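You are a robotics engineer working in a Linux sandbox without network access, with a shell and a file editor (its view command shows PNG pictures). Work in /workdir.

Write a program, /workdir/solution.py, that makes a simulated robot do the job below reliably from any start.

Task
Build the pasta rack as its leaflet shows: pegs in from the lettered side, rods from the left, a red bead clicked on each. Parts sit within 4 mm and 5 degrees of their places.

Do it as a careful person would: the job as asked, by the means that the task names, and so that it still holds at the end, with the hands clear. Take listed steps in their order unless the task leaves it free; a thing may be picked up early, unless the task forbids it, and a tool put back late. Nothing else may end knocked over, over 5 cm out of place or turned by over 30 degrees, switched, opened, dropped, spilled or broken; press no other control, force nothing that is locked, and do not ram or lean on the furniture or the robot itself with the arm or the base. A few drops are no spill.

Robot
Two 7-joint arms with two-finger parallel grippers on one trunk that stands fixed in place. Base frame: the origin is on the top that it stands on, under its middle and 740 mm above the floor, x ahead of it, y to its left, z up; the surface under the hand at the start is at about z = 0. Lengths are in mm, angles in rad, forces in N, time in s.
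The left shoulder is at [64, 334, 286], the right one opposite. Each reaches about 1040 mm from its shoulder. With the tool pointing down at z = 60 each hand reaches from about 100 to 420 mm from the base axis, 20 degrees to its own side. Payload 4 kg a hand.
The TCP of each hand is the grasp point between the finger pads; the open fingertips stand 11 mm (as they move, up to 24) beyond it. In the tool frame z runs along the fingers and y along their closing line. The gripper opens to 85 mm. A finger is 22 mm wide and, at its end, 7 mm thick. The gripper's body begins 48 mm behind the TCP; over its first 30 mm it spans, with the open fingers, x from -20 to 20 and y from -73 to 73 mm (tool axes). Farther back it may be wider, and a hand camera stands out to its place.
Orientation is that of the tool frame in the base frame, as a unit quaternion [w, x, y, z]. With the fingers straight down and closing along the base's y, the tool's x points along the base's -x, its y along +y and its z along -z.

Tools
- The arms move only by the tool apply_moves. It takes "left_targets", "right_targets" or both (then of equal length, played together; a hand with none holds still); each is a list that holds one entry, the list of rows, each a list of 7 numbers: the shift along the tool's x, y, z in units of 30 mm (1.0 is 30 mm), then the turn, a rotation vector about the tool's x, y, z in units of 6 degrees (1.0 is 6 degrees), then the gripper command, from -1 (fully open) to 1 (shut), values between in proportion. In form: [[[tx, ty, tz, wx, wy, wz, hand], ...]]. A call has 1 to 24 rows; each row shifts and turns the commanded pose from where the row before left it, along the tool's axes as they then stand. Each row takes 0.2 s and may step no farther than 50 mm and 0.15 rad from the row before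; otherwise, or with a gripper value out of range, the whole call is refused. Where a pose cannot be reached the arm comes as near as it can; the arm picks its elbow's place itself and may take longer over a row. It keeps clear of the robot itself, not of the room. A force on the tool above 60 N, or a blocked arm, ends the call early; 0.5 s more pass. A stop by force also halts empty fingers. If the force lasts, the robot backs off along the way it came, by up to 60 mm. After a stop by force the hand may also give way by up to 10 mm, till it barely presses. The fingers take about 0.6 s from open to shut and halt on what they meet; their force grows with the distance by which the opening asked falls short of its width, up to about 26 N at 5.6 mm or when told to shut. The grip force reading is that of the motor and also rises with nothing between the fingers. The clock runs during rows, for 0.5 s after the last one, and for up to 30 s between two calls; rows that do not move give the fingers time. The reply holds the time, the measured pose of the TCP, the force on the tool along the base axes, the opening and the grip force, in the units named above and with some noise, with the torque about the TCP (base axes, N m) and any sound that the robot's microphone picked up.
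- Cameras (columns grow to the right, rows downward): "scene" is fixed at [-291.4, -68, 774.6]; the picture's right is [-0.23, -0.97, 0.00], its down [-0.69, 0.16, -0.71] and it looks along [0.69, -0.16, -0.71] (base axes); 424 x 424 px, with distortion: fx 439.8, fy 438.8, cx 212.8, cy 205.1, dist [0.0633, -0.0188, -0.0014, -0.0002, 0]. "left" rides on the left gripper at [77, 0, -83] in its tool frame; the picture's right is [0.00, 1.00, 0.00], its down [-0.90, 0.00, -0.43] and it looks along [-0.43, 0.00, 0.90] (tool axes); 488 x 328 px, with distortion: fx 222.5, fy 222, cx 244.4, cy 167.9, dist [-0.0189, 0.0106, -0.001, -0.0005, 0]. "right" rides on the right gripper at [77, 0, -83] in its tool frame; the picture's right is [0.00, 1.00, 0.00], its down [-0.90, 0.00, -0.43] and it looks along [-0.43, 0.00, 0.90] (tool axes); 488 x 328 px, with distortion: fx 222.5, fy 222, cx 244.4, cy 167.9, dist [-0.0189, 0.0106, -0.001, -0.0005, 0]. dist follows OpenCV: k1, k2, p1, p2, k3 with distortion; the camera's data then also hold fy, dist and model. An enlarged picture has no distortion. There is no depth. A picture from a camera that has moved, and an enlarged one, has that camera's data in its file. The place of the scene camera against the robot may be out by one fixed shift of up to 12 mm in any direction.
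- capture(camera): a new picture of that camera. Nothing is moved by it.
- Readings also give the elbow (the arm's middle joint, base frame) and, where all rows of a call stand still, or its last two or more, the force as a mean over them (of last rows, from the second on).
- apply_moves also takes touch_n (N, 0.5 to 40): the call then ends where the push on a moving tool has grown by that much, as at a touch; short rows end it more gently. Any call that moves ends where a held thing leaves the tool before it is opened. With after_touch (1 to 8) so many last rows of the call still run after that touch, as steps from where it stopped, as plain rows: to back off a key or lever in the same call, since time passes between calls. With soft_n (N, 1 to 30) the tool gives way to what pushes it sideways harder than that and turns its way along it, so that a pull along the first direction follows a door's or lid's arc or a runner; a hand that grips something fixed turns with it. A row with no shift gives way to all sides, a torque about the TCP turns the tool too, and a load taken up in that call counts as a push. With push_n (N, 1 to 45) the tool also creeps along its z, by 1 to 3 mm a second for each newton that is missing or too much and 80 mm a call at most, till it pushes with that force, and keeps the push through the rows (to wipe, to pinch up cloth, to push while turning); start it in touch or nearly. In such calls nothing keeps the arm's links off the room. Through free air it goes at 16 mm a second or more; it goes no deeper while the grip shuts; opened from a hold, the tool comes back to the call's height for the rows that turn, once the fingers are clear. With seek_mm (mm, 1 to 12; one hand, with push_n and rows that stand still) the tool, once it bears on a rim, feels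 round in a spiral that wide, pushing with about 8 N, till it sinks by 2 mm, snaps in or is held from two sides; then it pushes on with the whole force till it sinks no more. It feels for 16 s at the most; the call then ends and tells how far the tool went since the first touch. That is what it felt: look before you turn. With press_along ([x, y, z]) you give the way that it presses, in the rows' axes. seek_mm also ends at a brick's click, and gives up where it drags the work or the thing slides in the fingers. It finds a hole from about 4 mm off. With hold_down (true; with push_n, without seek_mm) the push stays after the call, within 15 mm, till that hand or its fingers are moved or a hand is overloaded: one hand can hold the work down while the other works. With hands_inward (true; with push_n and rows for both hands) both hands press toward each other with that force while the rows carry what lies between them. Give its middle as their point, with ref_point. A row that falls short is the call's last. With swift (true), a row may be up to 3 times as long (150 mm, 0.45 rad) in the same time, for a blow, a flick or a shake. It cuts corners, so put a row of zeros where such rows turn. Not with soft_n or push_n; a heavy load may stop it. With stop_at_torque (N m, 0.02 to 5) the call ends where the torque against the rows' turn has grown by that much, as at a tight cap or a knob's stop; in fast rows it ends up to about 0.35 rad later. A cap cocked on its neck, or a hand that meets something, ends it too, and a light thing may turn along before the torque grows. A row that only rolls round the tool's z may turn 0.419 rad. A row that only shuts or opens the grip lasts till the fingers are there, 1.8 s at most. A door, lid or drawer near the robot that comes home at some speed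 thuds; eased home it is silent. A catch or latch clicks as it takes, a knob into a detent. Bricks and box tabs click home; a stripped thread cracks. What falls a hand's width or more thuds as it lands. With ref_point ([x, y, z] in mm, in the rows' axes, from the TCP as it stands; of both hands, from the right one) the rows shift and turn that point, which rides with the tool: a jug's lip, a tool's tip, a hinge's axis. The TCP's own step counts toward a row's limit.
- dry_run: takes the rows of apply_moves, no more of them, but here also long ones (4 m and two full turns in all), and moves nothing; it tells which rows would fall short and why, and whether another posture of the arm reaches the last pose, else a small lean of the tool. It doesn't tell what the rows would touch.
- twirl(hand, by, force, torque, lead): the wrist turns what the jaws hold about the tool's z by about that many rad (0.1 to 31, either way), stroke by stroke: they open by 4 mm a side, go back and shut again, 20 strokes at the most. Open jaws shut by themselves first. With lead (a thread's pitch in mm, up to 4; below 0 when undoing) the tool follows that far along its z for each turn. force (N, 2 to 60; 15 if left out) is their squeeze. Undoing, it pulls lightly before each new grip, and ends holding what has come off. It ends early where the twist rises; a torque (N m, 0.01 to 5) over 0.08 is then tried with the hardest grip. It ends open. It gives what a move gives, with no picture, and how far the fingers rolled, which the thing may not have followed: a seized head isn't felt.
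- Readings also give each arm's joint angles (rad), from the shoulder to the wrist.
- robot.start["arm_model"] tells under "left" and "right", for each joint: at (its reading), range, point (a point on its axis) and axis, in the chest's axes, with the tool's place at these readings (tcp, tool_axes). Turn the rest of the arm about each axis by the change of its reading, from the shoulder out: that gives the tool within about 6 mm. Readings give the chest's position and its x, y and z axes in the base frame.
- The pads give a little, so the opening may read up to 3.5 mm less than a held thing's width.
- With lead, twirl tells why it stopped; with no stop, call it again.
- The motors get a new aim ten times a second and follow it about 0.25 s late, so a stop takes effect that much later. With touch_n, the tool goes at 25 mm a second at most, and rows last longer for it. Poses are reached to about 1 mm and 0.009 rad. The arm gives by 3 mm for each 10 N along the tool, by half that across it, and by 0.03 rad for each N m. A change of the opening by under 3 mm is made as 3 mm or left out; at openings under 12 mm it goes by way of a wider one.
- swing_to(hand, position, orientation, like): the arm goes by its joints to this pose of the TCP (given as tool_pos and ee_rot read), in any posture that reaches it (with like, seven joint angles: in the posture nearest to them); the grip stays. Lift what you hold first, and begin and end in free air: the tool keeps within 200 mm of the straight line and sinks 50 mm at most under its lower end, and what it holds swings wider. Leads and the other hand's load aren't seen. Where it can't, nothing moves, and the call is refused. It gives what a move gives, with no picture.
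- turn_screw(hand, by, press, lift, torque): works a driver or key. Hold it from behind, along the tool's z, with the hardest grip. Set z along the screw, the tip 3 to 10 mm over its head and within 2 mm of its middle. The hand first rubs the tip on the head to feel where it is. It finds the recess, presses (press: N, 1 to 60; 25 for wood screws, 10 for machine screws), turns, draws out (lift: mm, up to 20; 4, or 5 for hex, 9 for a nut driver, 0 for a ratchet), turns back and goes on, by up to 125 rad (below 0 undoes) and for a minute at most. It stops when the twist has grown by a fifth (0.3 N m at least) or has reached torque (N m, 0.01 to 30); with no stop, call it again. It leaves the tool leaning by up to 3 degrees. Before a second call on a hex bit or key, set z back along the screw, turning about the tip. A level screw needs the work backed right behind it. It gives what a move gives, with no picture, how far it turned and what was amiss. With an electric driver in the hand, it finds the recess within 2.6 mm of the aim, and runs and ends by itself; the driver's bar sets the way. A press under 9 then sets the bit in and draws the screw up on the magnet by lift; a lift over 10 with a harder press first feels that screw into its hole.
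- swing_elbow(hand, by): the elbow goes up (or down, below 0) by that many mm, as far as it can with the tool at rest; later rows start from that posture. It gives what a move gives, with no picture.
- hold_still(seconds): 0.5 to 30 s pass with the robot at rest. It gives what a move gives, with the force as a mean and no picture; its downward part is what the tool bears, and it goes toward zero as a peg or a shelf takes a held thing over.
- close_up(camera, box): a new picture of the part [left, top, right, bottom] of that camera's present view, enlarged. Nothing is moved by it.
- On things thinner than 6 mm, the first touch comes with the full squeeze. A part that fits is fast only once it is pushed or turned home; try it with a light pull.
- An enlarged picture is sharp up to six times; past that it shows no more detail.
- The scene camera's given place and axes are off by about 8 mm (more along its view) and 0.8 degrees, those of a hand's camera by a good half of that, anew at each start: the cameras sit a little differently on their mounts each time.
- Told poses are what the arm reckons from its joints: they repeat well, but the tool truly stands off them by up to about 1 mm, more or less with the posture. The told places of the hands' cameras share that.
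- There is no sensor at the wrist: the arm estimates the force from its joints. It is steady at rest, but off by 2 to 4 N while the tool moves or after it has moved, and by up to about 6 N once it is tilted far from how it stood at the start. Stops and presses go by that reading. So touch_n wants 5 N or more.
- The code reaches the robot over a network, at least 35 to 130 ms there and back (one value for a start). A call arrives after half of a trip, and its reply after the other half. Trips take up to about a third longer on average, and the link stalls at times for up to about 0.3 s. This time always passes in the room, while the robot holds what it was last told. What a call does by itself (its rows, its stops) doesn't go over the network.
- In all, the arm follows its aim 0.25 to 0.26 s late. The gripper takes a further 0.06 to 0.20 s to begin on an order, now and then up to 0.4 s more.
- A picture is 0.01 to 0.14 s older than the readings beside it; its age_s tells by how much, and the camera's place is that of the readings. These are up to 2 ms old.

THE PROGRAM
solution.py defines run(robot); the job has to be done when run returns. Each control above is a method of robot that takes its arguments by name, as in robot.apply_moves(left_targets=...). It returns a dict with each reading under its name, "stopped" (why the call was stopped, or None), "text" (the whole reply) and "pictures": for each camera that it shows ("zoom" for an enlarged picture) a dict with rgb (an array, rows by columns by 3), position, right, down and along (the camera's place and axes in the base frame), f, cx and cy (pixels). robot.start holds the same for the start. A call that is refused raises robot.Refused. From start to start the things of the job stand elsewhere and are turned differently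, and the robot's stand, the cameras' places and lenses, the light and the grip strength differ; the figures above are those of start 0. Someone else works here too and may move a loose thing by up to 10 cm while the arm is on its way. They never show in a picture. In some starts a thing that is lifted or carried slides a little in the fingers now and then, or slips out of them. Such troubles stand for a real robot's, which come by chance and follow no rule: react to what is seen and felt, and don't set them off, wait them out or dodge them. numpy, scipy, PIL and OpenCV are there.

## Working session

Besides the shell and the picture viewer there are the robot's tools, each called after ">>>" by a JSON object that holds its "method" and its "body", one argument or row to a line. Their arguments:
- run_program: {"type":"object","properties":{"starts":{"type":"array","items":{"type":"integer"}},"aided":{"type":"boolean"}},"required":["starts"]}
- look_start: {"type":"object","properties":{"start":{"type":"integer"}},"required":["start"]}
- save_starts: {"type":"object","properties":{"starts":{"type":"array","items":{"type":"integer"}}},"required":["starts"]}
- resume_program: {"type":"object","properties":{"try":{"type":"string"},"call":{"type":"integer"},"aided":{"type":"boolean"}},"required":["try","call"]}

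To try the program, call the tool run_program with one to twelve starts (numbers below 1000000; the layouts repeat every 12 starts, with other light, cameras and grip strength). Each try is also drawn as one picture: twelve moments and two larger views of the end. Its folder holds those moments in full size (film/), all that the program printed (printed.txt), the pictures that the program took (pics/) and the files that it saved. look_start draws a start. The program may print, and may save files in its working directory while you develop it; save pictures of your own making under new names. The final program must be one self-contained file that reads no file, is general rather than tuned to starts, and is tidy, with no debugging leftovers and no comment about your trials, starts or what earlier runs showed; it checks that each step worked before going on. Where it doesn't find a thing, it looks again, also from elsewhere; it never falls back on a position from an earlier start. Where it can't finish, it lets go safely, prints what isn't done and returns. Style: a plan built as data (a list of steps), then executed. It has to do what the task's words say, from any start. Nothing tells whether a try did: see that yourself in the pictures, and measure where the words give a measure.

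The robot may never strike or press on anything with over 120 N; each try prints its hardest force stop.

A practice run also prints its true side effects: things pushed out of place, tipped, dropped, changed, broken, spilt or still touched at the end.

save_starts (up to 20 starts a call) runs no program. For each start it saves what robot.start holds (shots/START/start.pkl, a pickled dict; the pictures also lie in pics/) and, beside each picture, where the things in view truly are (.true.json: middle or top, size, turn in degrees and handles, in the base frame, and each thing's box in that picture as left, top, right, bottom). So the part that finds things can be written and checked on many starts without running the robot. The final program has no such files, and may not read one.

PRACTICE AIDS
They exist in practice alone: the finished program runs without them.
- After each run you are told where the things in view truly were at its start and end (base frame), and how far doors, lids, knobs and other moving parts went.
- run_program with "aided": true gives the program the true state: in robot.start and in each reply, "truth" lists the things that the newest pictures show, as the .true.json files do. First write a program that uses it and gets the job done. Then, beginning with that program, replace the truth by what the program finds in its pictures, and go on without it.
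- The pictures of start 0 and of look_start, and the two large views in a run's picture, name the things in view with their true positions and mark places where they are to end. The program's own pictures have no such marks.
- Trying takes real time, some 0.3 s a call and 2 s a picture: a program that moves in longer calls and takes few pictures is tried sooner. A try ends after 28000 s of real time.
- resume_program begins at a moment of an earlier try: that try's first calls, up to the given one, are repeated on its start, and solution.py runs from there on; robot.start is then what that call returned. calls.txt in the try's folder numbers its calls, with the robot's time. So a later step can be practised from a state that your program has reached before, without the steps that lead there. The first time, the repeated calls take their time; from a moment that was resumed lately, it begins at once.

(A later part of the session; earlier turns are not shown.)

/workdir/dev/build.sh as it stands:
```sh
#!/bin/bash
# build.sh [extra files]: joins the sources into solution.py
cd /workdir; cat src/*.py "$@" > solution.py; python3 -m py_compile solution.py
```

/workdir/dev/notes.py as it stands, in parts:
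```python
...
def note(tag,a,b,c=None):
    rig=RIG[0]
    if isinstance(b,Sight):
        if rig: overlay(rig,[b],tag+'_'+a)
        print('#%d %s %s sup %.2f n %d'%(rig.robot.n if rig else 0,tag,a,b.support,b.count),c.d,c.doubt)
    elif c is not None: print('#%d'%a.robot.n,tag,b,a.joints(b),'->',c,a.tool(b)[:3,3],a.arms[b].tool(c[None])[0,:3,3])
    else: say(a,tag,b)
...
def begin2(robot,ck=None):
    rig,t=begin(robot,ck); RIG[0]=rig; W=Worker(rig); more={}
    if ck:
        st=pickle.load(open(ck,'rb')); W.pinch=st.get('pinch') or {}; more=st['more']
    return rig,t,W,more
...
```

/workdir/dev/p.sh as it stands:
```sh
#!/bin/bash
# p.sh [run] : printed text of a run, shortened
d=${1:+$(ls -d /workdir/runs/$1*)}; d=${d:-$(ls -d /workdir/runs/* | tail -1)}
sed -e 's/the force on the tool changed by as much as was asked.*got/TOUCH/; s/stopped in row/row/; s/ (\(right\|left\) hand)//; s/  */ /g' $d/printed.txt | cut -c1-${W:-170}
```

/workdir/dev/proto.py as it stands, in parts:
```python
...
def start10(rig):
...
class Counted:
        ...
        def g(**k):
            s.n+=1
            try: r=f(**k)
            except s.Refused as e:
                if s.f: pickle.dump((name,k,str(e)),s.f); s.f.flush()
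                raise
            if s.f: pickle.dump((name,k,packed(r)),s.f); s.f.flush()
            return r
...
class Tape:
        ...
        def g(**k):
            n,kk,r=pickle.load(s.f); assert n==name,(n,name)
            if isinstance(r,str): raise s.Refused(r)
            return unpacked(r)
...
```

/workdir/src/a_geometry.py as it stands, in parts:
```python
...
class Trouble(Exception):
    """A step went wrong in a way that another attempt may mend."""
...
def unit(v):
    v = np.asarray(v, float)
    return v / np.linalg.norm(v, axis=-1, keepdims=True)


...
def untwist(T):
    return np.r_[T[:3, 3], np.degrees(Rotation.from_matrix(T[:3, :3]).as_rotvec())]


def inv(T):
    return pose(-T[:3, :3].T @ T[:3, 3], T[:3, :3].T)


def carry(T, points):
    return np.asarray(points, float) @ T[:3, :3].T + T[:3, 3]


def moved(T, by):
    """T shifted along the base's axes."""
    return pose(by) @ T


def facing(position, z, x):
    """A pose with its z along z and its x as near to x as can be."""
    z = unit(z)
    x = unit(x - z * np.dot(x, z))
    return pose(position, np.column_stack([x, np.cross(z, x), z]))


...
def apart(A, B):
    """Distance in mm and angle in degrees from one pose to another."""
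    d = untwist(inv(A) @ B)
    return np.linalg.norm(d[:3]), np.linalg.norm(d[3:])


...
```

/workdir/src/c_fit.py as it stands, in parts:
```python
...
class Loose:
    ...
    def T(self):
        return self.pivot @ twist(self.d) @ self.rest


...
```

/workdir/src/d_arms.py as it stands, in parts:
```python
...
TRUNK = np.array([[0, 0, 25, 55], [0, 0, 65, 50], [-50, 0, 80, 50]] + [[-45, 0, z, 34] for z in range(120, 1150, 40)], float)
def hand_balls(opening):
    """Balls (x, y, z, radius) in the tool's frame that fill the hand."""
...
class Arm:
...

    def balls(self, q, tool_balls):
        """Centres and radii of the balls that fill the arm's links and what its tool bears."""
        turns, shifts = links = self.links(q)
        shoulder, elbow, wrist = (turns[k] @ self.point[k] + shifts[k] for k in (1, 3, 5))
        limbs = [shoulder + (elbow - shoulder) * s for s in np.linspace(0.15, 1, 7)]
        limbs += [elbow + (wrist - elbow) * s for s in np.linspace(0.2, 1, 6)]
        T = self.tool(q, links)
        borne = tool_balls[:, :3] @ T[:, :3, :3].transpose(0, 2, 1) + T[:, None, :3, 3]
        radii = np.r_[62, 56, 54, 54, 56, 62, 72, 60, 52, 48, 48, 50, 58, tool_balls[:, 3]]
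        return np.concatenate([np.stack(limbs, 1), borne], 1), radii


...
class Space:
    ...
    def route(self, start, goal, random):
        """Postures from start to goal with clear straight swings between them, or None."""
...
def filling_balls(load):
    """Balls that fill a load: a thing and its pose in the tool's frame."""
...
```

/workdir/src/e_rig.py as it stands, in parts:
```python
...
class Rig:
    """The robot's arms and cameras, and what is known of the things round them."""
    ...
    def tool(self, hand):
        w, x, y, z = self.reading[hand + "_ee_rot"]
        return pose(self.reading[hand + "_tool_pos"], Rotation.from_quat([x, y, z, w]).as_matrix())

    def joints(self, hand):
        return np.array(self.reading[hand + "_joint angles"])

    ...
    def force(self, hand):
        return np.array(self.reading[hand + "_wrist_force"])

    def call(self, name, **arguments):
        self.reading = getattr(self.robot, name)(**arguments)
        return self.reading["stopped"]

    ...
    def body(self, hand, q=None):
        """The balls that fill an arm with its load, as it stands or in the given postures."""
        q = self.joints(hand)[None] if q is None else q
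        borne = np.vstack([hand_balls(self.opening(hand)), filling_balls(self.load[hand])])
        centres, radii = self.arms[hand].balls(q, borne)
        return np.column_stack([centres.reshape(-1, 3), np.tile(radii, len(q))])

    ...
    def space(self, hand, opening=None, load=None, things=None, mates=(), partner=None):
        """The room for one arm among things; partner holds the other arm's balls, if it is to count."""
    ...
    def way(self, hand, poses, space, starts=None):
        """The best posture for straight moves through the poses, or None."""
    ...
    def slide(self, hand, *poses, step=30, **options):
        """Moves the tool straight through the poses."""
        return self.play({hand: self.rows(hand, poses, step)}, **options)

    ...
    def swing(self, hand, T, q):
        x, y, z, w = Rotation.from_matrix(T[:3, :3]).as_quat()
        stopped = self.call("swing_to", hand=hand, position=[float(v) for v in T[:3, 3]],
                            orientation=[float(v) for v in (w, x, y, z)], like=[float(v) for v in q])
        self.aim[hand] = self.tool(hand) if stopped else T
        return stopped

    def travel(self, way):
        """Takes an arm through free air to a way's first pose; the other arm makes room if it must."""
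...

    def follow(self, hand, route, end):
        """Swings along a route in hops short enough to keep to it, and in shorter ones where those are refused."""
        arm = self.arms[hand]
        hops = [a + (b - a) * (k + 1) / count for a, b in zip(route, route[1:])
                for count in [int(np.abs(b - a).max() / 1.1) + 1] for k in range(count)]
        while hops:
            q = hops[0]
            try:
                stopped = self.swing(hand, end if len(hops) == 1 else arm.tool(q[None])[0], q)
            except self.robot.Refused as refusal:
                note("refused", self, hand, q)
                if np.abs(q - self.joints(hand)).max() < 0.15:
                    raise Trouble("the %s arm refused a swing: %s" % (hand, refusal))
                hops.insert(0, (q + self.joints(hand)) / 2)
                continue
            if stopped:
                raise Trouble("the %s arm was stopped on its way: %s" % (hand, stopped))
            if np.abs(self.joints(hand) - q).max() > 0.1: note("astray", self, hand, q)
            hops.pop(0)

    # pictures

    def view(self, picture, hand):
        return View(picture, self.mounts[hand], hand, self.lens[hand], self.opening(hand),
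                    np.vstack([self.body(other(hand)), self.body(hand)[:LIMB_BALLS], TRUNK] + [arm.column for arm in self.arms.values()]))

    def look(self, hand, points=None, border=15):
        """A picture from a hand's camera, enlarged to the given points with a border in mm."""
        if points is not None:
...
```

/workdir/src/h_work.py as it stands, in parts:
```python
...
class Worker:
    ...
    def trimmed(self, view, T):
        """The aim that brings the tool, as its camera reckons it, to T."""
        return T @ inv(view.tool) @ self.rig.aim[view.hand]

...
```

```bash
cd /workdir; cat > /tmp/a.py <<'EOF'
exec(open('/workdir/dev/lib.py').read()); exec(open('/workdir/dev/proto.py').read())
log=pickle.load(open('/workdir/runs/018_start10/swings.pkl','rb'))
class R: start=pickle.load(open('/workdir/shots/10/start.pkl','rb'))
rig=Rig(R); arm=rig.arms['right']; t0=0
rows=[]
for n,(a,b,r,txt,clock,ql) in enumerate(log):
    q=np.linspace(a,b,30); T=arm.tool(q); p=T[:,:3,3]
    sink=min(p[0,2],p[-1,2])-p[:,2].min()
    d=unit(p[-1]-p[0]); off=np.linalg.norm(np.cross(p-p[0],d),axis=1).max()
    c,rad=arm.balls(q,hand_balls(85))
    gap=lambda B:(np.linalg.norm(c[:,:,None]-B[:,:3],axis=-1)-rad[:,None]-B[:,3])
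    gt=gap(TRUNK).min(); gl=gap(rig.body('left')).min()
    dev=9 if r is None else np.abs(r-b).max()
    wz=c[:,12,2]; ez=c[:,6,2]
    rows.append((dev,n,'hop %.2f sink %3.0f off %3.0f len %3.0f trunk %4.0f left %4.0f wristz %4.0f %4.0f elbowz %4.0f %4.0f tcp'%(np.abs(b-a).max(),sink,off,np.linalg.norm(p[-1]-p[0]),gt,gl,wz[0],wz[-1],ez[0],ez[-1]),p[0].round(),p[-1].round(),'dt %.1f'%(clock-t0),'err',0 if r is None else np.array(apart(arm.tool(r[None])[0],T[-1]))))
    t0=clock
for r in sorted(rows,key=lambda r:-r[0])[:45]: print('%.2f'%r[0],*r[1:])
print()
for r in rows:
    if float(r[2].split()[1])>.75 and r[0]<.3: print('%.2f'%r[0],*r[1:])
EOF
python3 /tmp/a.py | cut -c1-200
```

```text
9.00 60 hop 0.53 sink  10 off  14 len 117 trunk   41 left   79 wristz  616  419 elbowz  704  655 tcp [ 517. -382.  480.] [ 456. -284.  497.] dt 0.0 err 0
9.00 87 hop 0.75 sink   0 off   9 len  71 trunk  171 left  401 wristz  656  383 elbowz  674  461 tcp [ 183. -554.  424.] [ 212. -530.  484.] dt 0.0 err 0
9.00 128 hop 0.59 sink   0 off  19 len 262 trunk  282 left   98 wristz  604  328 elbowz  622  424 tcp [ 535. -123.  591.] [ 552. -284.  384.] dt 0.0 err 0
9.00 135 hop 0.52 sink   0 off  10 len 196 trunk  200 left   55 wristz  548  350 elbowz  650  496 tcp [215. -21. 439.] [ 316. -181.  491.] dt 0.0 err 0
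1.03 71 hop 0.54 sink   0 off   8 len 163 trunk   56 left  364 wristz  785  691 elbowz  619  458 tcp [ 185. -577.  646.] [  56. -490.  596.] dt 5.3 err [0.81 0.29]
0.97 70 hop 0.58 sink   0 off  66 len 480 trunk  189 left   98 wristz  806  785 elbowz  677  567 tcp [ 351. -129.  595.] [ 185. -576.  645.] dt 3.9 err [1.36 0.21]
0.96 153 hop 0.56 sink   0 off  25 len 183 trunk  262 left  161 wristz  718  594 elbowz  524  302 tcp [ 280. -173.  479.] [ 441. -220.  405.] dt 5.2 err [1.06 0.31]
0.18 62 hop 0.28 sink   0 off   4 len  50 trunk  207 left  332 wristz  637  575 elbowz  696  706 tcp [  95. -648.  504.] [ 144. -655.  496.] dt 1.6 err [0.44 0.08]
0.18 89 hop 0.58 sink   0 off  19 len 226 trunk  226 left  352 wristz  661  718 elbowz  705  707 tcp [ 291. -397.  425.] [ 398. -522.  580.] dt 2.4 err [0.57 0.19]
0.15 90 hop 0.27 sink   2 off   5 len  88 trunk  238 left  391 wristz  718  760 elbowz  707  707 tcp [ 398. -522.  580.] [ 428. -605.  588.] dt 1.6 err [0.85 0.17]
0.15 21 hop 0.59 sink   0 off  13 len 297 trunk  158 left   38 wristz  705  819 elbowz  681  706 tcp [ 150. -252.  403.] [293. -23. 526.] dt 2.3 err [0.99 0.26]
0.14 164 hop 0.37 sink   0 off  21 len 273 trunk  225 left  313 wristz  515  531 elbowz  693  706 tcp [ 590. -459.  331.] [ 426. -676.  360.] dt 2.0 err [0.79 0.06]
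0.14 39 hop 0.27 sink   0 off  11 len 201 trunk  120 left   39 wristz  556  503 elbowz  684  700 tcp [ 549. -245.  478.] [443. -74. 491.] dt 1.6 err [1.03 0.3 ]
0.13 167 hop 0.29 sink   0 off   5 len  88 trunk  233 left  233 wristz  464  490 elbowz  692  706 tcp [ 594. -346.  307.] [ 513. -377.  294.] dt 1.6 err [1.78 0.31]
0.12 161 hop 0.24 sink   0 off   5 len 119 trunk   68 left  268 wristz  541  560 elbowz  690  665 tcp [ 211. -640.  295.] [ 282. -648.  390.] dt 1.5 err [0.52 0.24]
0.12 30 hop 0.28 sink   0 off   8 len 143 trunk   74 left   55 wristz  617  600 elbowz  700  702 tcp [ 378. -121.  488.] [ 362. -233.  401.] dt 1.6 err [0.9  0.15]
0.11 72 hop 0.59 sink   0 off  20 len 181 trunk    7 left  165 wristz  693  701 elbowz  580  686 tcp [  55. -491.  597.] [ 121. -647.  534.] dt 2.9 err [0.28 0.22]
0.11 26 hop 0.27 sink   0 off  13 len 215 trunk   43 left   29 wristz  466  560 elbowz  678  690 tcp [ 273. -221.  302.] [358. -53. 404.] dt 1.7 err [0.34 0.18]
0.11 25 hop 1.10 sink   3 off 110 len 356 trunk   43 left   87 wristz  892  467 elbowz  667  670 tcp [ 225. -150.  648.] [ 273. -221.  302.] dt 3.4 err [0.33 0.29]
0.10 156 hop 0.29 sink   0 off   6 len 126 trunk   82 left  241 wristz  585  583 elbowz  669  662 tcp [ 319. -604.  371.] [ 196. -619.  350.] dt 1.5 err [1.37 0.23]
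0.10 29 hop 0.28 sink   0 off   6 len  90 trunk   43 left   56 wristz  533  617 elbowz  668  698 tcp [ 353. -201.  520.] [ 377. -121.  488.] dt 1.8 err [0.76 0.26]
0.10 36 hop 0.26 sink   0 off  11 len 206 trunk  142 left   68 wristz  693  678 elbowz  704  698 tcp [ 413. -140.  505.] [ 452. -340.  536.] dt 1.7 err [0.98 0.32]
0.10 155 hop 0.30 sink   0 off  15 len 197 trunk   80 left  253 wristz  551  584 elbowz  701  663 tcp [ 359. -447.  257.] [ 319. -603.  370.] dt 1.5 err [1.38 0.21]
0.10 162 hop 0.53 sink   6 off  18 len 212 trunk   68 left  276 wristz  560  503 elbowz  667  707 tcp [ 282. -648.  391.] [ 484. -599.  352.] dt 2.3 err [0.69 0.2 ]
0.09 163 hop 0.56 sink   0 off   7 len 176 trunk  236 left  313 wristz  504  515 elbowz  707  693 tcp [ 484. -598.  353.] [ 590. -459.  331.] dt 2.5 err [0.44 0.32]
0.08 35 hop 0.28 sink   0 off  11 len 151 trunk  141 left   54 wristz  715  693 elbowz  705  703 tcp [ 471. -155.  644.] [ 413. -139.  505.] dt 2.3 err [0.93 0.14]
0.08 157 hop 0.20 sink   0 off   2 len  64 trunk   60 left  193 wristz  583  593 elbowz  670  628 tcp [ 195. -620.  350.] [ 187. -632.  412.] dt 1.6 err [0.4  0.15]
0.08 32 hop 0.46 sink   0 off  18 len 240 trunk  107 left   77 wristz  595  650 elbowz  703  696 tcp [ 369. -234.  400.] [ 435. -177.  624.] dt 2.2 err [0.81 0.22]
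0.08 38 hop 0.59 sink   0 off  29 len 312 trunk  251 left  125 wristz  711  556 elbowz  631  675 tcp [ 573. -551.  533.] [ 549. -245.  478.] dt 3.1 err [0.28 0.17]
0.08 27 hop 0.28 sink   0 off   8 len 160 trunk   48 left   29 wristz  560  537 elbowz  694  695 tcp [358. -53. 404.] [ 386. -209.  379.] dt 1.4 err [1.23 0.24]
0.07 105 hop 0.99 sink   0 off  27 len 224 trunk   74 left  388 wristz  699  631 elbowz  592  603 tcp [  38. -431.  486.] [ 253. -481.  442.] dt 3.5 err [0.63 0.23]
0.07 42 hop 0.28 sink   0 off   8 len 133 trunk  144 left  134 wristz  508  493 elbowz  671  703 tcp [ 472. -304.  360.] [ 438. -227.  464.] dt 2.4 err [1.1  0.46]
0.07 54 hop 0.48 sink   0 off  22 len 198 trunk  148 left   97 wristz  403  419 elbowz  671  667 tcp [ 300. -463.  414.] [ 105. -499.  404.] dt 2.6 err [0.49 0.17]
0.07 59 hop 0.29 sink   0 off   2 len 126 trunk  108 left   40 wristz  542  616 elbowz  674  704 tcp [ 535. -289.  395.] [ 516. -381.  480.] dt 2.5 err [0.85 0.08]
0.07 73 hop 0.29 sink   0 off  12 len 152 trunk  164 left  295 wristz  701  642 elbowz  686  705 tcp [ 121. -647.  534.] [ 185. -557.  430.] dt 1.8 err [0.64 0.06]
0.07 114 hop 1.08 sink   0 off  73 len 411 trunk  241 left  129 wristz  620  742 elbowz  608  706 tcp [ 422. -565.  546.] [ 569. -183.  581.] dt 3.6 err [0.84 0.29]
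0.07 8 hop 0.28 sink   0 off   2 len  92 trunk   29 left  235 wristz  676  747 elbowz  671  685 tcp [  38. -171.  379.] [  15. -119.  452.] dt 1.5 err [0.87 0.34]
0.07 37 hop 0.49 sink   0 off  22 len 243 trunk  257 left  150 wristz  680  711 elbowz  701  620 tcp [ 452. -341.  536.] [ 573. -552.  534.] dt 2.7 err [1.14 0.3 ]
0.06 53 hop 0.27 sink   0 off   8 len 138 trunk   96 left   93 wristz  377  404 elbowz  662  669 tcp [ 349. -350.  480.] [ 300. -462.  415.] dt 1.6 err [1.04 0.1 ]
0.06 64 hop 0.57 sink   0 off  74 len 422 trunk  193 left  272 wristz  622  515 elbowz  692  700 tcp [ 241. -644.  622.] [ 292. -464.  244.] dt 2.5 err [0.68 0.11]
0.06 103 hop 0.49 sink   0 off  31 len 231 trunk   35 left  344 wristz  613  687 elbowz  651  608 tcp [ 217. -479.  385.] [   6. -466.  479.] dt 2.2 err [0.52 0.11]
0.06 51 hop 0.28 sink   0 off   4 len  73 trunk   91 left  142 wristz  367  433 elbowz  666  692 tcp [ 354. -275.  332.] [ 375. -273.  402.] dt 1.6 err [0.61 0.4 ]
0.06 112 hop 0.58 sink   0 off  11 len 197 trunk  228 left  197 wristz  708  587 elbowz  694  684 tcp [ 348. -481.  412.] [ 423. -350.  287.] dt 2.3 err [0.09 0.24]
0.06 46 hop 0.58 sink   0 off  15 len 194 trunk  122 left   41 wristz  460  451 elbowz  703  695 tcp [ 438. -196.  463.] [ 424. -122.  285.] dt 2.5 err [0.62 0.24]
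0.06 58 hop 0.60 sink   5 off  51 len 392 trunk   98 left   38 wristz  556  543 elbowz  702  671 tcp [ 248. -556.  392.] [ 535. -289.  395.] dt 3.3 err [0.61 0.24]

0.11 25 hop 1.10 sink   3 off 110 len 356 trunk   43 left   87 wristz  892  467 elbowz  667  670 tcp [ 225. -150.  648.] [ 273. -221.  302.] dt 3.4 err [0.33 0.29]
0.02 61 hop 0.93 sink   0 off  99 len 500 trunk  204 left  106 wristz  616  637 elbowz  704  698 tcp [ 517. -382.  480.] [  95. -649.  504.] dt 3.3 err [0.29 0.16]
0.01 69 hop 1.02 sink   0 off 130 len 567 trunk  189 left   98 wristz  552  806 elbowz  690  677 tcp [ 120. -538.  276.] [ 351. -129.  594.] dt 3.3 err [0.82 0.11]
0.07 105 hop 0.99 sink   0 off  27 len 224 trunk   74 left  388 wristz  699  631 elbowz  592  603 tcp [  38. -431.  486.] [ 253. -481.  442.] dt 3.5 err [0.63 0.23]
0.03 113 hop 1.01 sink   0 off  64 len 336 trunk  232 left  197 wristz  587  619 elbowz  685  613 tcp [ 423. -350.  287.] [ 422. -564.  545.] dt 3.4 err [0.8  0.13]
0.07 114 hop 1.08 sink   0 off  73 len 411 trunk  241 left  129 wristz  620  742 elbowz  608  706 tcp [ 422. -565.  546.] [ 569. -183.  581.] dt 3.6 err [0.84 0.29]
0.02 124 hop 1.01 sink   0 off  68 len 438 trunk  179 left   28 wristz  543  592 elbowz  698  653 tcp [ 426. -472.  496.] [488. -40. 462.] dt 3.5 err [0.56 0.11]
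0.01 154 hop 1.07 sink   4 off  67 len 284 trunk  173 left  151 wristz  595  551 elbowz  544  701 tcp [ 442. -220.  406.] [ 359. -447.  256.] dt 3.8 err [0.59 0.14]
```

```bash
cd /workdir; cat > /tmp/a.py <<'EOF'
exec(open('/workdir/dev/lib.py').read()); exec(open('/workdir/dev/proto.py').read())
log=pickle.load(open('/workdir/runs/018_start10/swings.pkl','rb'))
class R: start=pickle.load(open('/workdir/shots/10/start.pkl','rb'))
rig=Rig(R); arm=rig.arms['right']; t0=0
A=np.array
ex=[([1.71,-0.36,1.41,2.06,1.01,-0.04,1.74],[1.62,0.01,1.02,2.1,1.43,-0.37,1.76],None),
([-0.19,0.36,-0.34,1.99,-1.52,1.22,0.81],[-0.36,0.94,-0.71,2.34,-1.87,1.32,1.],None),
([-0.19,0.36,-0.34,1.99,-1.52,1.22,0.81],[-0.26,0.65,-0.51,2.17,-1.7,1.28,0.91],1),
([-0.26,0.65,-0.51,2.17,-1.7,1.28,0.91],[-0.36,0.94,-0.71,2.34,-1.87,1.32,1.],None),
([-0.26,0.65,-0.51,2.17,-1.7,1.28,0.91],[-0.31,0.8,-0.61,2.25,-1.78,1.3,.95],1),
([-0.31,0.8,-0.61,2.25,-1.78,1.3,.95],[-0.36,0.94,-0.71,2.34,-1.87,1.32,1.],1),
([-0.36,0.94,-0.71,2.34,-1.87,1.32,1.],[0.09,1.31,-0.67,2.09,-1.79,1.65,0.35],None),
([-0.36,0.94,-0.71,2.34,-1.87,1.32,1.],[0.26,1.2,-0.42,2.09,1.26,-1.9,-2.87],1),
]
L=[(a,b,r) for a,b,r,*_ in log]+[(A(a),A(b),A(b) if r else None) for a,b,r in ex]+[(a,r,r) for a,b,r,*_ in log if r is not None and np.abs(r-b).max()>.5]
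rows=[]
for n,(a,b,r) in enumerate(L):
    q=np.linspace(a,b,30); T=arm.tool(q); p=T[:,:3,3]; low=min(p[0,2],p[-1,2])
    c,rad=arm.balls(q,hand_balls(85)); wz=c[:,12,2]; ez=c[:,6,2]
    dev=9 if r is None else np.abs(r-b).max()
    if min(wz.min(),ez.min())-low<25 or dev>.5: rows.append((dev>.5,min(wz.min(),ez.min())-low,'%3d wrist vs tcp %4.0f vs start %4.0f (start vs tcp0 %4.0f)| elbow vs tcp %4.0f vs start %4.0f | dTCP %4.0f'%(n,wz.min()-low,wz.min()-wz[0],wz[0]-p[0,2],ez.min()-low,ez.min()-ez[0],p[-1,2]-p[0,2])))
for r in sorted(rows): print(r[0],r[2])
EOF
python3 /tmp/a.py | cut -c1-200
```

```text
False 177 wrist vs tcp -188 vs start -119 (start vs tcp0  -85)| elbow vs tcp   98 vs start  -97 | dTCP  -16
False 175 wrist vs tcp  -85 vs start  -29 (start vs tcp0  -56)| elbow vs tcp  179 vs start  -44 | dTCP   -1
False 174 wrist vs tcp  -56 vs start  -44 (start vs tcp0  -22)| elbow vs tcp  222 vs start  -41 | dTCP   -9
False  53 wrist vs tcp  -37 vs start    0 (start vs tcp0 -103)| elbow vs tcp  247 vs start    0 | dTCP  -66
False  44 wrist vs tcp  -29 vs start  -39 (start vs tcp0  -10)| elbow vs tcp  227 vs start  -16 | dTCP  -20
False  45 wrist vs tcp  -29 vs start    0 (start vs tcp0  -29)| elbow vs tcp  228 vs start    0 | dTCP    1
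False  52 wrist vs tcp  -24 vs start  -56 (start vs tcp0   32)| elbow vs tcp  259 vs start  -31 | dTCP   78
False 172 wrist vs tcp  -22 vs start -120 (start vs tcp0   49)| elbow vs tcp  254 vs start  -58 | dTCP  -49
False 179 wrist vs tcp   96 vs start  -92 (start vs tcp0  139)| elbow vs tcp  -17 vs start  -39 | dTCP  -49
False  54 wrist vs tcp   -1 vs start    0 (start vs tcp0  -11)| elbow vs tcp  263 vs start   -4 | dTCP  -10
False 134 wrist vs tcp    3 vs start    0 (start vs tcp0    3)| elbow vs tcp  206 vs start    0 | dTCP   65
False  43 wrist vs tcp    8 vs start  -24 (start vs tcp0   31)| elbow vs tcp  239 vs start    0 | dTCP   19
False  55 wrist vs tcp   15 vs start    0 (start vs tcp0   15)| elbow vs tcp  267 vs start    0 | dTCP   56
False  92 wrist vs tcp   97 vs start    0 (start vs tcp0   94)| elbow vs tcp   18 vs start  -40 | dTCP   -2
False  40 wrist vs tcp   19 vs start    0 (start vs tcp0   12)| elbow vs tcp  215 vs start   -5 | dTCP   -7
False 127 wrist vs tcp   21 vs start  -80 (start vs tcp0  100)| elbow vs tcp   40 vs start   -2 | dTCP    8
False 178 wrist vs tcp  190 vs start  -22 (start vs tcp0  212)| elbow vs tcp   25 vs start  -58 | dTCP   51
False  56 wrist vs tcp   25 vs start    0 (start vs tcp0   25)| elbow vs tcp  230 vs start    0 | dTCP    8
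False  39 wrist vs tcp   25 vs start  -52 (start vs tcp0   77)| elbow vs tcp  206 vs start    0 | dTCP   13
True 176 wrist vs tcp -190 vs start -118 (start vs tcp0  -85)| elbow vs tcp   54 vs start -139 | dTCP  -14
True  71 wrist vs tcp   95 vs start  -94 (start vs tcp0  139)| elbow vs tcp -139 vs start -162 | dTCP  -49
True 153 wrist vs tcp  189 vs start -124 (start vs tcp0  239)| elbow vs tcp -103 vs start -222 | dTCP  -74
True 135 wrist vs tcp  -89 vs start -198 (start vs tcp0  108)| elbow vs tcp   57 vs start -153 | dTCP   52
True 171 wrist vs tcp  -85 vs start -193 (start vs tcp0   49)| elbow vs tcp  179 vs start -143 | dTCP  -58
True 173 wrist vs tcp  -85 vs start  -73 (start vs tcp0  -22)| elbow vs tcp  179 vs start  -85 | dTCP  -10
True  60 wrist vs tcp  -61 vs start -197 (start vs tcp0  136)| elbow vs tcp  175 vs start  -49 | dTCP   17
True 128 wrist vs tcp  -56 vs start -276 (start vs tcp0   13)| elbow vs tcp   40 vs start -197 | dTCP -206
True  87 wrist vs tcp  -40 vs start -272 (start vs tcp0  232)| elbow vs tcp   37 vs start -213 | dTCP   61
True  70 wrist vs tcp  190 vs start  -22 (start vs tcp0  212)| elbow vs tcp  -28 vs start -110 | dTCP   50
True 170 wrist vs tcp  135 vs start  -15 (start vs tcp0  111)| elbow vs tcp  270 vs start    0 | dTCP  -38
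```

```bash
cd /workdir; cat > /tmp/a.py <<'EOF'
exec(open('/workdir/dev/lib.py').read()); exec(open('/workdir/dev/proto.py').read())
class R: start=pickle.load(open('/workdir/shots/10/start.pkl','rb'))
rig=Rig(R); arm=rig.arms['right']; t=start10(rig)
a,b=np.array([1.71,-0.36,1.41,2.06,1.01,-0.04,1.74]),np.array([1.62,0.01,1.02,2.1,1.43,-0.37,1.76])
G=facing((16.7,0,139.15),(-.67,0,-.74),np.array((.74,0,-.67)))
q=np.linspace(a,b,11); T=arm.tool(q)
c,rad=arm.balls(q,np.vstack([hand_balls(30),filling_balls((t[1],inv(G)))]))
L=rig.body('left'); print(rig.tool('left')[:3,3])
for k in range(11):
    P=T[k]@inv(G); g=np.linalg.norm(c[k][:,None]-L[:,:3],axis=-1)-rad[:,None]-L[:,3]
    print(T[k][:3,3].round(),'ends',P[:3,3].round(),carry(P,(0,0,230)).round(),'gap',g.min().round(),np.unravel_index(g.argmin(),g.shape),len(rad),'toolz',T[k][:3,2])
EOF
python3 /tmp/a.py | cut -c1-200
```

```text
[458.6  29.6 251.1]
[ 601. -196.  450.] ends [ 650. -105.  356.] [ 596. -258.  518.] gap 155.0 (np.int64(63), np.int64(66)) 96 toolz [ 0.82  0.44 -0.36]
[ 592. -168.  459.] ends [639. -79. 363.] [ 587. -227.  531.] gap 135.0 (np.int64(26), np.int64(12)) 96 toolz [ 0.81  0.48 -0.34]
[ 581. -140.  466.] ends [627. -52. 367.] [ 576. -195.  540.] gap 105.0 (np.int64(26), np.int64(12)) 96 toolz [ 0.79  0.51 -0.33]
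[ 568. -111.  469.] ends [613. -25. 368.] [ 564. -162.  546.] gap 76.0 (np.int64(26), np.int64(12)) 96 toolz [ 0.77  0.55 -0.32]
[554. -82. 470.] ends [597.   1. 366.] [ 550. -129.  549.] gap 50.0 (np.int64(26), np.int64(12)) 96 toolz [ 0.74  0.59 -0.32]
[538. -53. 467.] ends [579.  27. 360.] [534. -97. 549.] gap 21.0 (np.int64(23), np.int64(68)) 96 toolz [ 0.71  0.62 -0.32]
[520. -25. 462.] ends [559.  52. 352.] [517. -65. 545.] gap -11.0 (np.int64(22), np.int64(68)) 96 toolz [ 0.67  0.66 -0.34]
[502.   1. 453.] ends [538.  76. 340.] [499. -34. 539.] gap -36.0 (np.int64(22), np.int64(68)) 96 toolz [ 0.63  0.69 -0.35]
[481.  27. 442.] ends [515.  98. 326.] [479.  -4. 529.] gap -48.0 (np.int64(21), np.int64(67)) 96 toolz [ 0.59  0.72 -0.37]
[460.  50. 428.] ends [491. 118. 309.] [458.  24. 517.] gap -48.0 (np.int64(94), np.int64(68)) 96 toolz [ 0.54  0.74 -0.4 ]
[438.  72. 412.] ends [465. 135. 290.] [436.  50. 501.] gap -52.0 (np.int64(46), np.int64(66)) 96 toolz [ 0.48  0.76 -0.43]
```

```bash
cd /workdir; python3 - <<'EOF'
p='src/e_rig.py'; s=open(p).read()
a=s.index('    def follow(self, hand, route, end):'); b=s.index('    # pictures')
s=s[:a]+'''    def follow(self, hand, route, end):
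        """Swings along a route in hops that the arm will make as asked, and in shorter ones where those are refused."""
        arm, now, longest = self.arms[hand], route[0], 1.1
        for corner in route[1:]:
            while now is not corner:
                q = arm.hop(now, corner, longest)
                try:
                    stopped = self.swing(hand, end if q is route[-1] else arm.tool(q[None])[0], q)
                except self.robot.Refused as refusal:
                    note("refused", self, hand, q)
                    longest = np.abs(q - now).max() / 1.9
                    if longest < 0.06:
                        raise Trouble("the %s arm refused a swing: %s" % (hand, refusal))
                    continue
                if stopped:
                    raise Trouble("the %s arm was stopped on its way: %s" % (hand, stopped))
                if np.abs(self.joints(hand) - q).max() > 0.25: note("astray", self, hand, q)
                if np.abs(self.joints(hand) - q).max() > 0.5:
                    raise Trouble("the %s arm took a way of its own" % hand)
                now, longest = q, 1.1

'''+s[b:]
open(p,'w').write(s)
p='src/d_arms.py'; s=open(p).read()
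s=s.replace('''    def balls(self, q, tool_balls):''','''    def hop(self, start, goal, longest):
        """The next posture on the way to goal such that no part of the arm dips lower than a swing allows."""
        for count in range(int(np.abs(goal - start).max() / longest) + 1, 30):
            q = np.linspace(start, start + (goal - start) / count, 9)
            tool, limbs = self.tool(q)[:, 2, 3], self.balls(q, np.zeros((0, 4)))[0][:, 6:, 2].min(1)
            ends = min(tool[0], tool[-1])
            if tool.min() > ends - 25 and limbs.min() > min(ends + 5, limbs[0] - 30):
                break
        return goal if count == 1 else q[-1]

    def balls(self, q, tool_balls):''')
open(p,'w').write(s)
EOF
cat > dev/x11.py <<'EOF'
def run(robot):
    rig,t,W,_=begin2(robot); hand='right'
    def err(tag):
        v=rig.look(hand); e=untwist(inv(rig.aim[hand])@v.tool); e2=untwist(inv(rig.aim[hand])@rig.tool(hand))
        print('%-10s cam'%tag,e,'read',e2,'F',rig.force(hand)); return v
    for T in (facing((400,-200,300),(0,.7,-.7),-Z),facing((350,-100,250),-Z,-X)):
        rig.travel(rig.way(hand,[T],rig.space(hand))); err('swing')
        for k in range(2): rig.slide(hand,T); err('zero')
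        rig.call('hold_still',seconds=1); err('hold')
        for k in range(3): rig.slide(hand,moved(rig.aim[hand],-10*Z),step=5); err('down10')
        for k in range(2): rig.slide(hand,moved(rig.aim[hand],-10*Z),step=3,touch_n=10); err('touch10')
        for k in range(3): rig.slide(hand,moved(rig.aim[hand],.5*X),step=5); err('x.5')
        for k in range(3): rig.slide(hand,moved(rig.aim[hand],-.5*X),step=5); err('x-.5')
        for k in range(3): rig.slide(hand,moved(rig.aim[hand],20*Y),step=5); err('y20')
        G=rig.aim[hand]
        for k in range(4):
            v=rig.look(hand); print('  vs goal',untwist(inv(G)@v.tool)); rig.slide(hand,W.trimmed(v,G))
EOF
dev/build.sh dev/proto.py dev/notes.py dev/x11.py
```

```text
(no output)
```

>>> {"method": "run_program", "body": {
  "starts": [10]
}}

```text
start 10: the program ran to its end; ended at 81 s after 95 calls; force stops 0; side effects: none; picture: runs/019_start10/film.png
truly, at the start (base frame, mm): rack foot middle [283.0, 58.0, 27.0], turned -94.0 degrees; rack post middle [521.0, -237.0, 9.0], turned 92.0 degrees; cross bar middle [393.0, -183.0, 22.0], turned 2.0 degrees; locking peg middle [249.0, -380.0, 8.0], turned -95.0 degrees; rack post middle [460.0, -289.0, 9.0], turned 92.0 degrees; cross bar middle [334.0, -255.0, 22.0], turned -6.0 degrees; locking peg middle [324.0, -465.0, 8.0], turned -72.0 degrees; drying rod middle [257.0, 393.0, 19.0], turned 0.0 degrees; drying rod middle [303.0, 392.0, 19.0], turned 0.0 degrees; drying rod middle [349.0, 392.0, 19.0], turned 0.0 degrees; drying rod middle [395.0, 392.0, 19.0], turned 0.0 degrees; drying rod middle [441.0, 392.0, 19.0], turned 0.0 degrees; end bead middle [257.0, -128.0, 11.0], turned -57.0 degrees; end bead middle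 [88.0, -181.0, 11.0], turned -26.0 degrees; end bead middle [146.0, -208.0, 11.0], turned -114.0 degrees; end bead middle [142.0, -350.0, 11.0], turned -123.0 degrees
truly, at the end (base frame, mm): rack foot middle [283.0, 58.0, 27.0], turned -94.0 degrees; rack post middle [521.0, -237.0, 9.0], turned 92.0 degrees; cross bar middle [393.0, -183.0, 22.0], turned 2.0 degrees; locking peg middle [249.0, -380.0, 8.0], turned -95.0 degrees; rack post middle [460.0, -289.0, 9.0], turned 92.0 degrees; cross bar middle [334.0, -255.0, 22.0], turned -6.0 degrees; locking peg middle [324.0, -465.0, 8.0], turned -72.0 degrees; drying rod middle [257.0, 393.0, 19.0], turned 0.0 degrees; drying rod middle [303.0, 392.0, 19.0], turned 0.0 degrees; drying rod middle [349.0, 392.0, 19.0], turned 0.0 degrees; drying rod middle [395.0, 392.0, 19.0], turned 0.0 degrees; drying rod middle [441.0, 392.0, 19.0], turned 0.0 degrees; end bead middle [257.0, -128.0, 11.0], turned -57.0 degrees; end bead middle [88.0, -181.0, 11.0], turned -26.0 degrees; end bead middle [146.0, -208.0, 11.0], turned -114.0 degrees; end bead middle [142.0, -350.0, 11.0], turned -123.0 degrees
.03] read [ 1.7   0.2   0.   -0.11  0.18 -0.04] F [-1.   0.7 -1.8]
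  vs goal [ 3.03 -0.59 -1.12 -0.05  0.15 -0.03]
  vs goal [-0.27  0.01  0.95 -0.05  0.17 -0.03]
  vs goal [ 0.2  -0.48 -0.63  0.09 -0.54 -0.11]
  vs goal [-0.58  0.31  0.08 -0.05  0.15 -0.02]
swing      cam [ 0.48 -0.79  0.07  0.22 -0.06 -0.02] read [ 0.2  -0.1   0.    0.23  0.   -0.11] F [ 0.9  1.  -1.1]
zero       cam [ 0.55 -0.89  0.33  0.23 -0.01  0.04] read [ 0.3  -0.2   0.2   0.23  0.    0.  ] F [ 1.1  1.  -1.2]
zero       cam [ 0.53 -0.88  0.22  0.23 -0.02  0.04] read [ 0.3  -0.2   0.2   0.23  0.    0.  ] F [ 1.   1.  -1.1]
hold       cam [ 0.54 -0.98  0.23  0.23 -0.02  0.04] read [ 0.3  -0.2   0.2   0.23  0.    0.  ] F [ 1.1  1.  -1.1]
down10     cam [ 0.2  -0.8  -0.12  0.25  0.02  0.03] read [0.   0.   0.1  0.23 0.   0.  ] F [ 0.5  1.6 -0.8]
down10     cam [ 0.08 -1.12 -0.13  0.26  0.01  0.04] read [-0.1   0.   -0.1   0.23  0.    0.  ] F [ 1.2  0.9 -0.6]
down10     cam [ 0.33 -0.83  0.01  0.26  0.04  0.04] read [ 0.   -0.1  -0.2   0.23  0.11  0.  ] F [ 1.7  1.3 -0.7]
touch10    cam [ 0.   -0.78 -0.12  0.23  0.02  0.03] read [-0.3   0.3  -0.2   0.23  0.    0.  ] F [ 0.9  0.9 -1.1]
touch10    cam [ 0.72 -0.93 -0.1   0.26  0.04  0.04] read [ 0.1  -0.1   0.1   0.23  0.11  0.  ] F [ 1.7 -0.1 -0.2]
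x.5        cam [ 1.06 -0.88 -0.46  0.23 -0.01  0.04] read [ 0.5   0.   -0.2   0.23  0.    0.  ] F [1.6 0.  0. ]
x.5        cam [ 0.48 -0.29 -0.13  0.23  0.01  0.04] read [0.2  0.5  0.   0.23 0.   0.  ] F [ 1.4  0.1 -0.3]
x.5        cam [ 0.27 -1.29 -0.04  0.23  0.    0.05] read [ 0.1  -0.3   0.1   0.23  0.    0.  ] F [ 1.1  0.4 -0.3]
x-.5       cam [-0.23 -1.29 -0.05  0.23  0.    0.04] read [-0.4  -0.2   0.1   0.23  0.    0.  ] F [ 1.1  0.2 -0.3]
x-.5       cam [-0.04 -0.27 -0.05  0.22 -0.    0.03] read [-0.4   0.5   0.    0.23  0.    0.  ] F [ 1.5  0.  -0.1]
x-.5       cam [ 0.46 -0.9   0.15  0.23 -0.    0.05] read [0.1  0.1  0.   0.23 0.   0.  ] F [ 1.2 -0.4  0.2]
y20        cam [ 0.08 -0.78 -0.14  0.26  0.01  0.01] read [-0.3  -0.1  -0.2   0.23  0.    0.  ] F [ 0.7 -0.9  0.1]
y20        cam [ 0.35 -1.29 -0.37  0.24 -0.01  0.03] read [ 0.2  -0.1  -0.6   0.23  0.    0.  ] F [-0.1  0.8 -0.4]
y20        cam [ 0.29 -0.6  -0.02  0.28  0.02  0.  ] read [ 0.3   0.6  -0.5   0.23  0.    0.  ] F [ 0.5 -0.3 -0.6]
  vs goal [ 0.19 -0.8  -0.13  0.26  0.02  0.02]
  vs goal [ 0.04  0.02 -0.46 -0.45 -0.16  0.02]
  vs goal [-0.24  0.12  0.34  0.22 -0.01  0.04]
  vs goal [-0.26  0.14  0.23  0.21 -0.02  0.04]
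```

```bash
cd /workdir; dev/p.sh
```

```text
swing cam [ 2.1 -1.09 -0.78 -0.03 0.14 0.02] read [ 0.35 -0.3 0.21 -0.07 0.21 0.03] F [ 0.2 0.6 -2.5]
zero cam [ 1.98 -0.93 -0.76 -0.03 0.16 -0.02] read [ 0.28 -0.2 0. -0.11 0.18 -0.04] F [ 0.2 0.6 -2.5]
zero cam [ 1.98 -0.93 -0.76 -0.03 0.16 -0.02] read [ 0.28 -0.2 0. -0.11 0.18 -0.04] F [ 0.1 0.5 -2.4]
hold cam [ 1.98 -0.93 -0.76 -0.03 0.16 -0.02] read [ 0.28 -0.3 0. -0.11 0.18 -0.04] F [ 0.1 0.7 -2.4]
down10 cam [ 1.88 -0.71 -0.71 -0.06 0.14 0. ] read [ 0.21 -0.1 0.07 -0.07 0.21 0.03] F [ 0.1 1.9 -2.1]
down10 cam [ 1.94 -0.74 -0.65 -0.06 0.14 0.01] read [ 0.35 -0.3 -0.07 -0.07 0.21 0.03] F [-0.1 1.2 -1.6]
down10 cam [ 2.09 -0.52 -0.64 -0.05 0.14 -0. ] read [ 0.49 -0.3 0.21 -0.07 0.21 0.03] F [ 0.2 1.8 -2.1]
touch10 cam [ 2.37 -1.12 -0.37 -0.06 0.14 0.01] read [ 0.78 -0.6 0.35 -0.07 0.21 0.03] F [-0.1 1.2 -2.6]
touch10 cam [ 1.88 -0.74 -0.43 -0.03 0.14 -0.02] read [ 0.07 0.1 0.78 -0.07 0.21 0.03] F [ 0.5 1.5 -2.6]
x.5 cam [ 1.96 -0.34 -0.49 -0.03 0.15 -0.01] read [ 0.14 0.5 0.71 -0.11 0.18 -0.04] F [ 0.5 1.5 -2.4]
x.5 cam [ 2.18 -0.71 -0.27 -0.05 0.15 -0.01] read [ 0.57 -0.3 0.42 -0.07 0.21 0.03] F [ 0.6 1.4 -2.4]
x.5 cam [ 2.12 -0.24 -0.33 -0.03 0.16 -0.02] read [ 0.35 0.5 0.21 -0.11 0.18 -0.04] F [ 0.6 1.5 -2.4]
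x-.5 cam [ 2.12 -0.73 -0.33 -0.03 0.16 -0.02] read [ 0.42 0. 0.28 -0.11 0.18 -0.04] F [ 0.4 1.4 -2.4]
x-.5 cam [ 2.12 -1.23 -0.33 -0.03 0.16 -0.02] read [ 0.42 -0.5 0.28 -0.11 0.18 -0.04] F [ 0.4 1.7 -2.4]
x-.5 cam [ 2.07 -0.84 -0.8 -0.03 0.13 -0.01] read [ 0.57 -0.1 0.14 -0.11 0.18 -0.04] F [ 0.3 1.5 -2.6]
y20 cam [ 2.34 -0.77 -0.4 -0.05 0.17 -0.04] read [ 0.78 -0.1 0.49 -0.11 0.18 -0.04] F [ 1.1 0.8 -3.1]
y20 cam [ 2.32 -0.37 -0.55 -0.05 0.15 -0.04] read [ 0.99 0. 0.28 -0.11 0.18 -0.04] F [-0.2 1.3 -3. ]
y20 cam [ 2.96 -0.57 -1.05 -0.06 0.15 -0.03] read [ 1.7 0.2 0. -0.11 0.18 -0.04] F [-1. 0.7 -1.8]
 vs goal [ 3.03 -0.59 -1.12 -0.05 0.15 -0.03]
 vs goal [-0.27 0.01 0.95 -0.05 0.17 -0.03]
 vs goal [ 0.2 -0.48 -0.63 0.09 -0.54 -0.11]
 vs goal [-0.58 0.31 0.08 -0.05 0.15 -0.02]
swing cam [ 0.48 -0.79 0.07 0.22 -0.06 -0.02] read [ 0.2 -0.1 0. 0.23 0. -0.11] F [ 0.9 1. -1.1]
zero cam [ 0.55 -0.89 0.33 0.23 -0.01 0.04] read [ 0.3 -0.2 0.2 0.23 0. 0. ] F [ 1.1 1. -1.2]
zero cam [ 0.53 -0.88 0.22 0.23 -0.02 0.04] read [ 0.3 -0.2 0.2 0.23 0. 0. ] F [ 1. 1. -1.1]
hold cam [ 0.54 -0.98 0.23 0.23 -0.02 0.04] read [ 0.3 -0.2 0.2 0.23 0. 0. ] F [ 1.1 1. -1.1]
down10 cam [ 0.2 -0.8 -0.12 0.25 0.02 0.03] read [0. 0. 0.1 0.23 0. 0. ] F [ 0.5 1.6 -0.8]
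down10 cam [ 0.08 -1.12 -0.13 0.26 0.01 0.04] read [-0.1 0. -0.1 0.23 0. 0. ] F [ 1.2 0.9 -0.6]
down10 cam [ 0.33 -0.83 0.01 0.26 0.04 0.04] read [ 0. -0.1 -0.2 0.23 0.11 0. ] F [ 1.7 1.3 -0.7]
touch10 cam [ 0. -0.78 -0.12 0.23 0.02 0.03] read [-0.3 0.3 -0.2 0.23 0. 0. ] F [ 0.9 0.9 -1.1]
touch10 cam [ 0.72 -0.93 -0.1 0.26 0.04 0.04] read [ 0.1 -0.1 0.1 0.23 0.11 0. ] F [ 1.7 -0.1 -0.2]
x.5 cam [ 1.06 -0.88 -0.46 0.23 -0.01 0.04] read [ 0.5 0. -0.2 0.23 0. 0. ] F [1.6 0. 0. ]
x.5 cam [ 0.48 -0.29 -0.13 0.23 0.01 0.04] read [0.2 0.5 0. 0.23 0. 0. ] F [ 1.4 0.1 -0.3]
x.5 cam [ 0.27 -1.29 -0.04 0.23 0. 0.05] read [ 0.1 -0.3 0.1 0.23 0. 0. ] F [ 1.1 0.4 -0.3]
x-.5 cam [-0.23 -1.29 -0.05 0.23 0. 0.04] read [-0.4 -0.2 0.1 0.23 0. 0. ] F [ 1.1 0.2 -0.3]
x-.5 cam [-0.04 -0.27 -0.05 0.22 -0. 0.03] read [-0.4 0.5 0. 0.23 0. 0. ] F [ 1.5 0. -0.1]
x-.5 cam [ 0.46 -0.9 0.15 0.23 -0. 0.05] read [0.1 0.1 0. 0.23 0. 0. ] F [ 1.2 -0.4 0.2]
y20 cam [ 0.08 -0.78 -0.14 0.26 0.01 0.01] read [-0.3 -0.1 -0.2 0.23 0. 0. ] F [ 0.7 -0.9 0.1]
y20 cam [ 0.35 -1.29 -0.37 0.24 -0.01 0.03] read [ 0.2 -0.1 -0.6 0.23 0. 0. ] F [-0.1 0.8 -0.4]
y20 cam [ 0.29 -0.6 -0.02 0.28 0.02 0. ] read [ 0.3 0.6 -0.5 0.23 0. 0. ] F [ 0.5 -0.3 -0.6]
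 vs goal [ 0.19 -0.8 -0.13 0.26 0.02 0.02]
 vs goal [ 0.04 0.02 -0.46 -0.45 -0.16 0.02]
 vs goal [-0.24 0.12 0.34 0.22 -0.01 0.04]
 vs goal [-0.26 0.14 0.23 0.21 -0.02 0.04]
```

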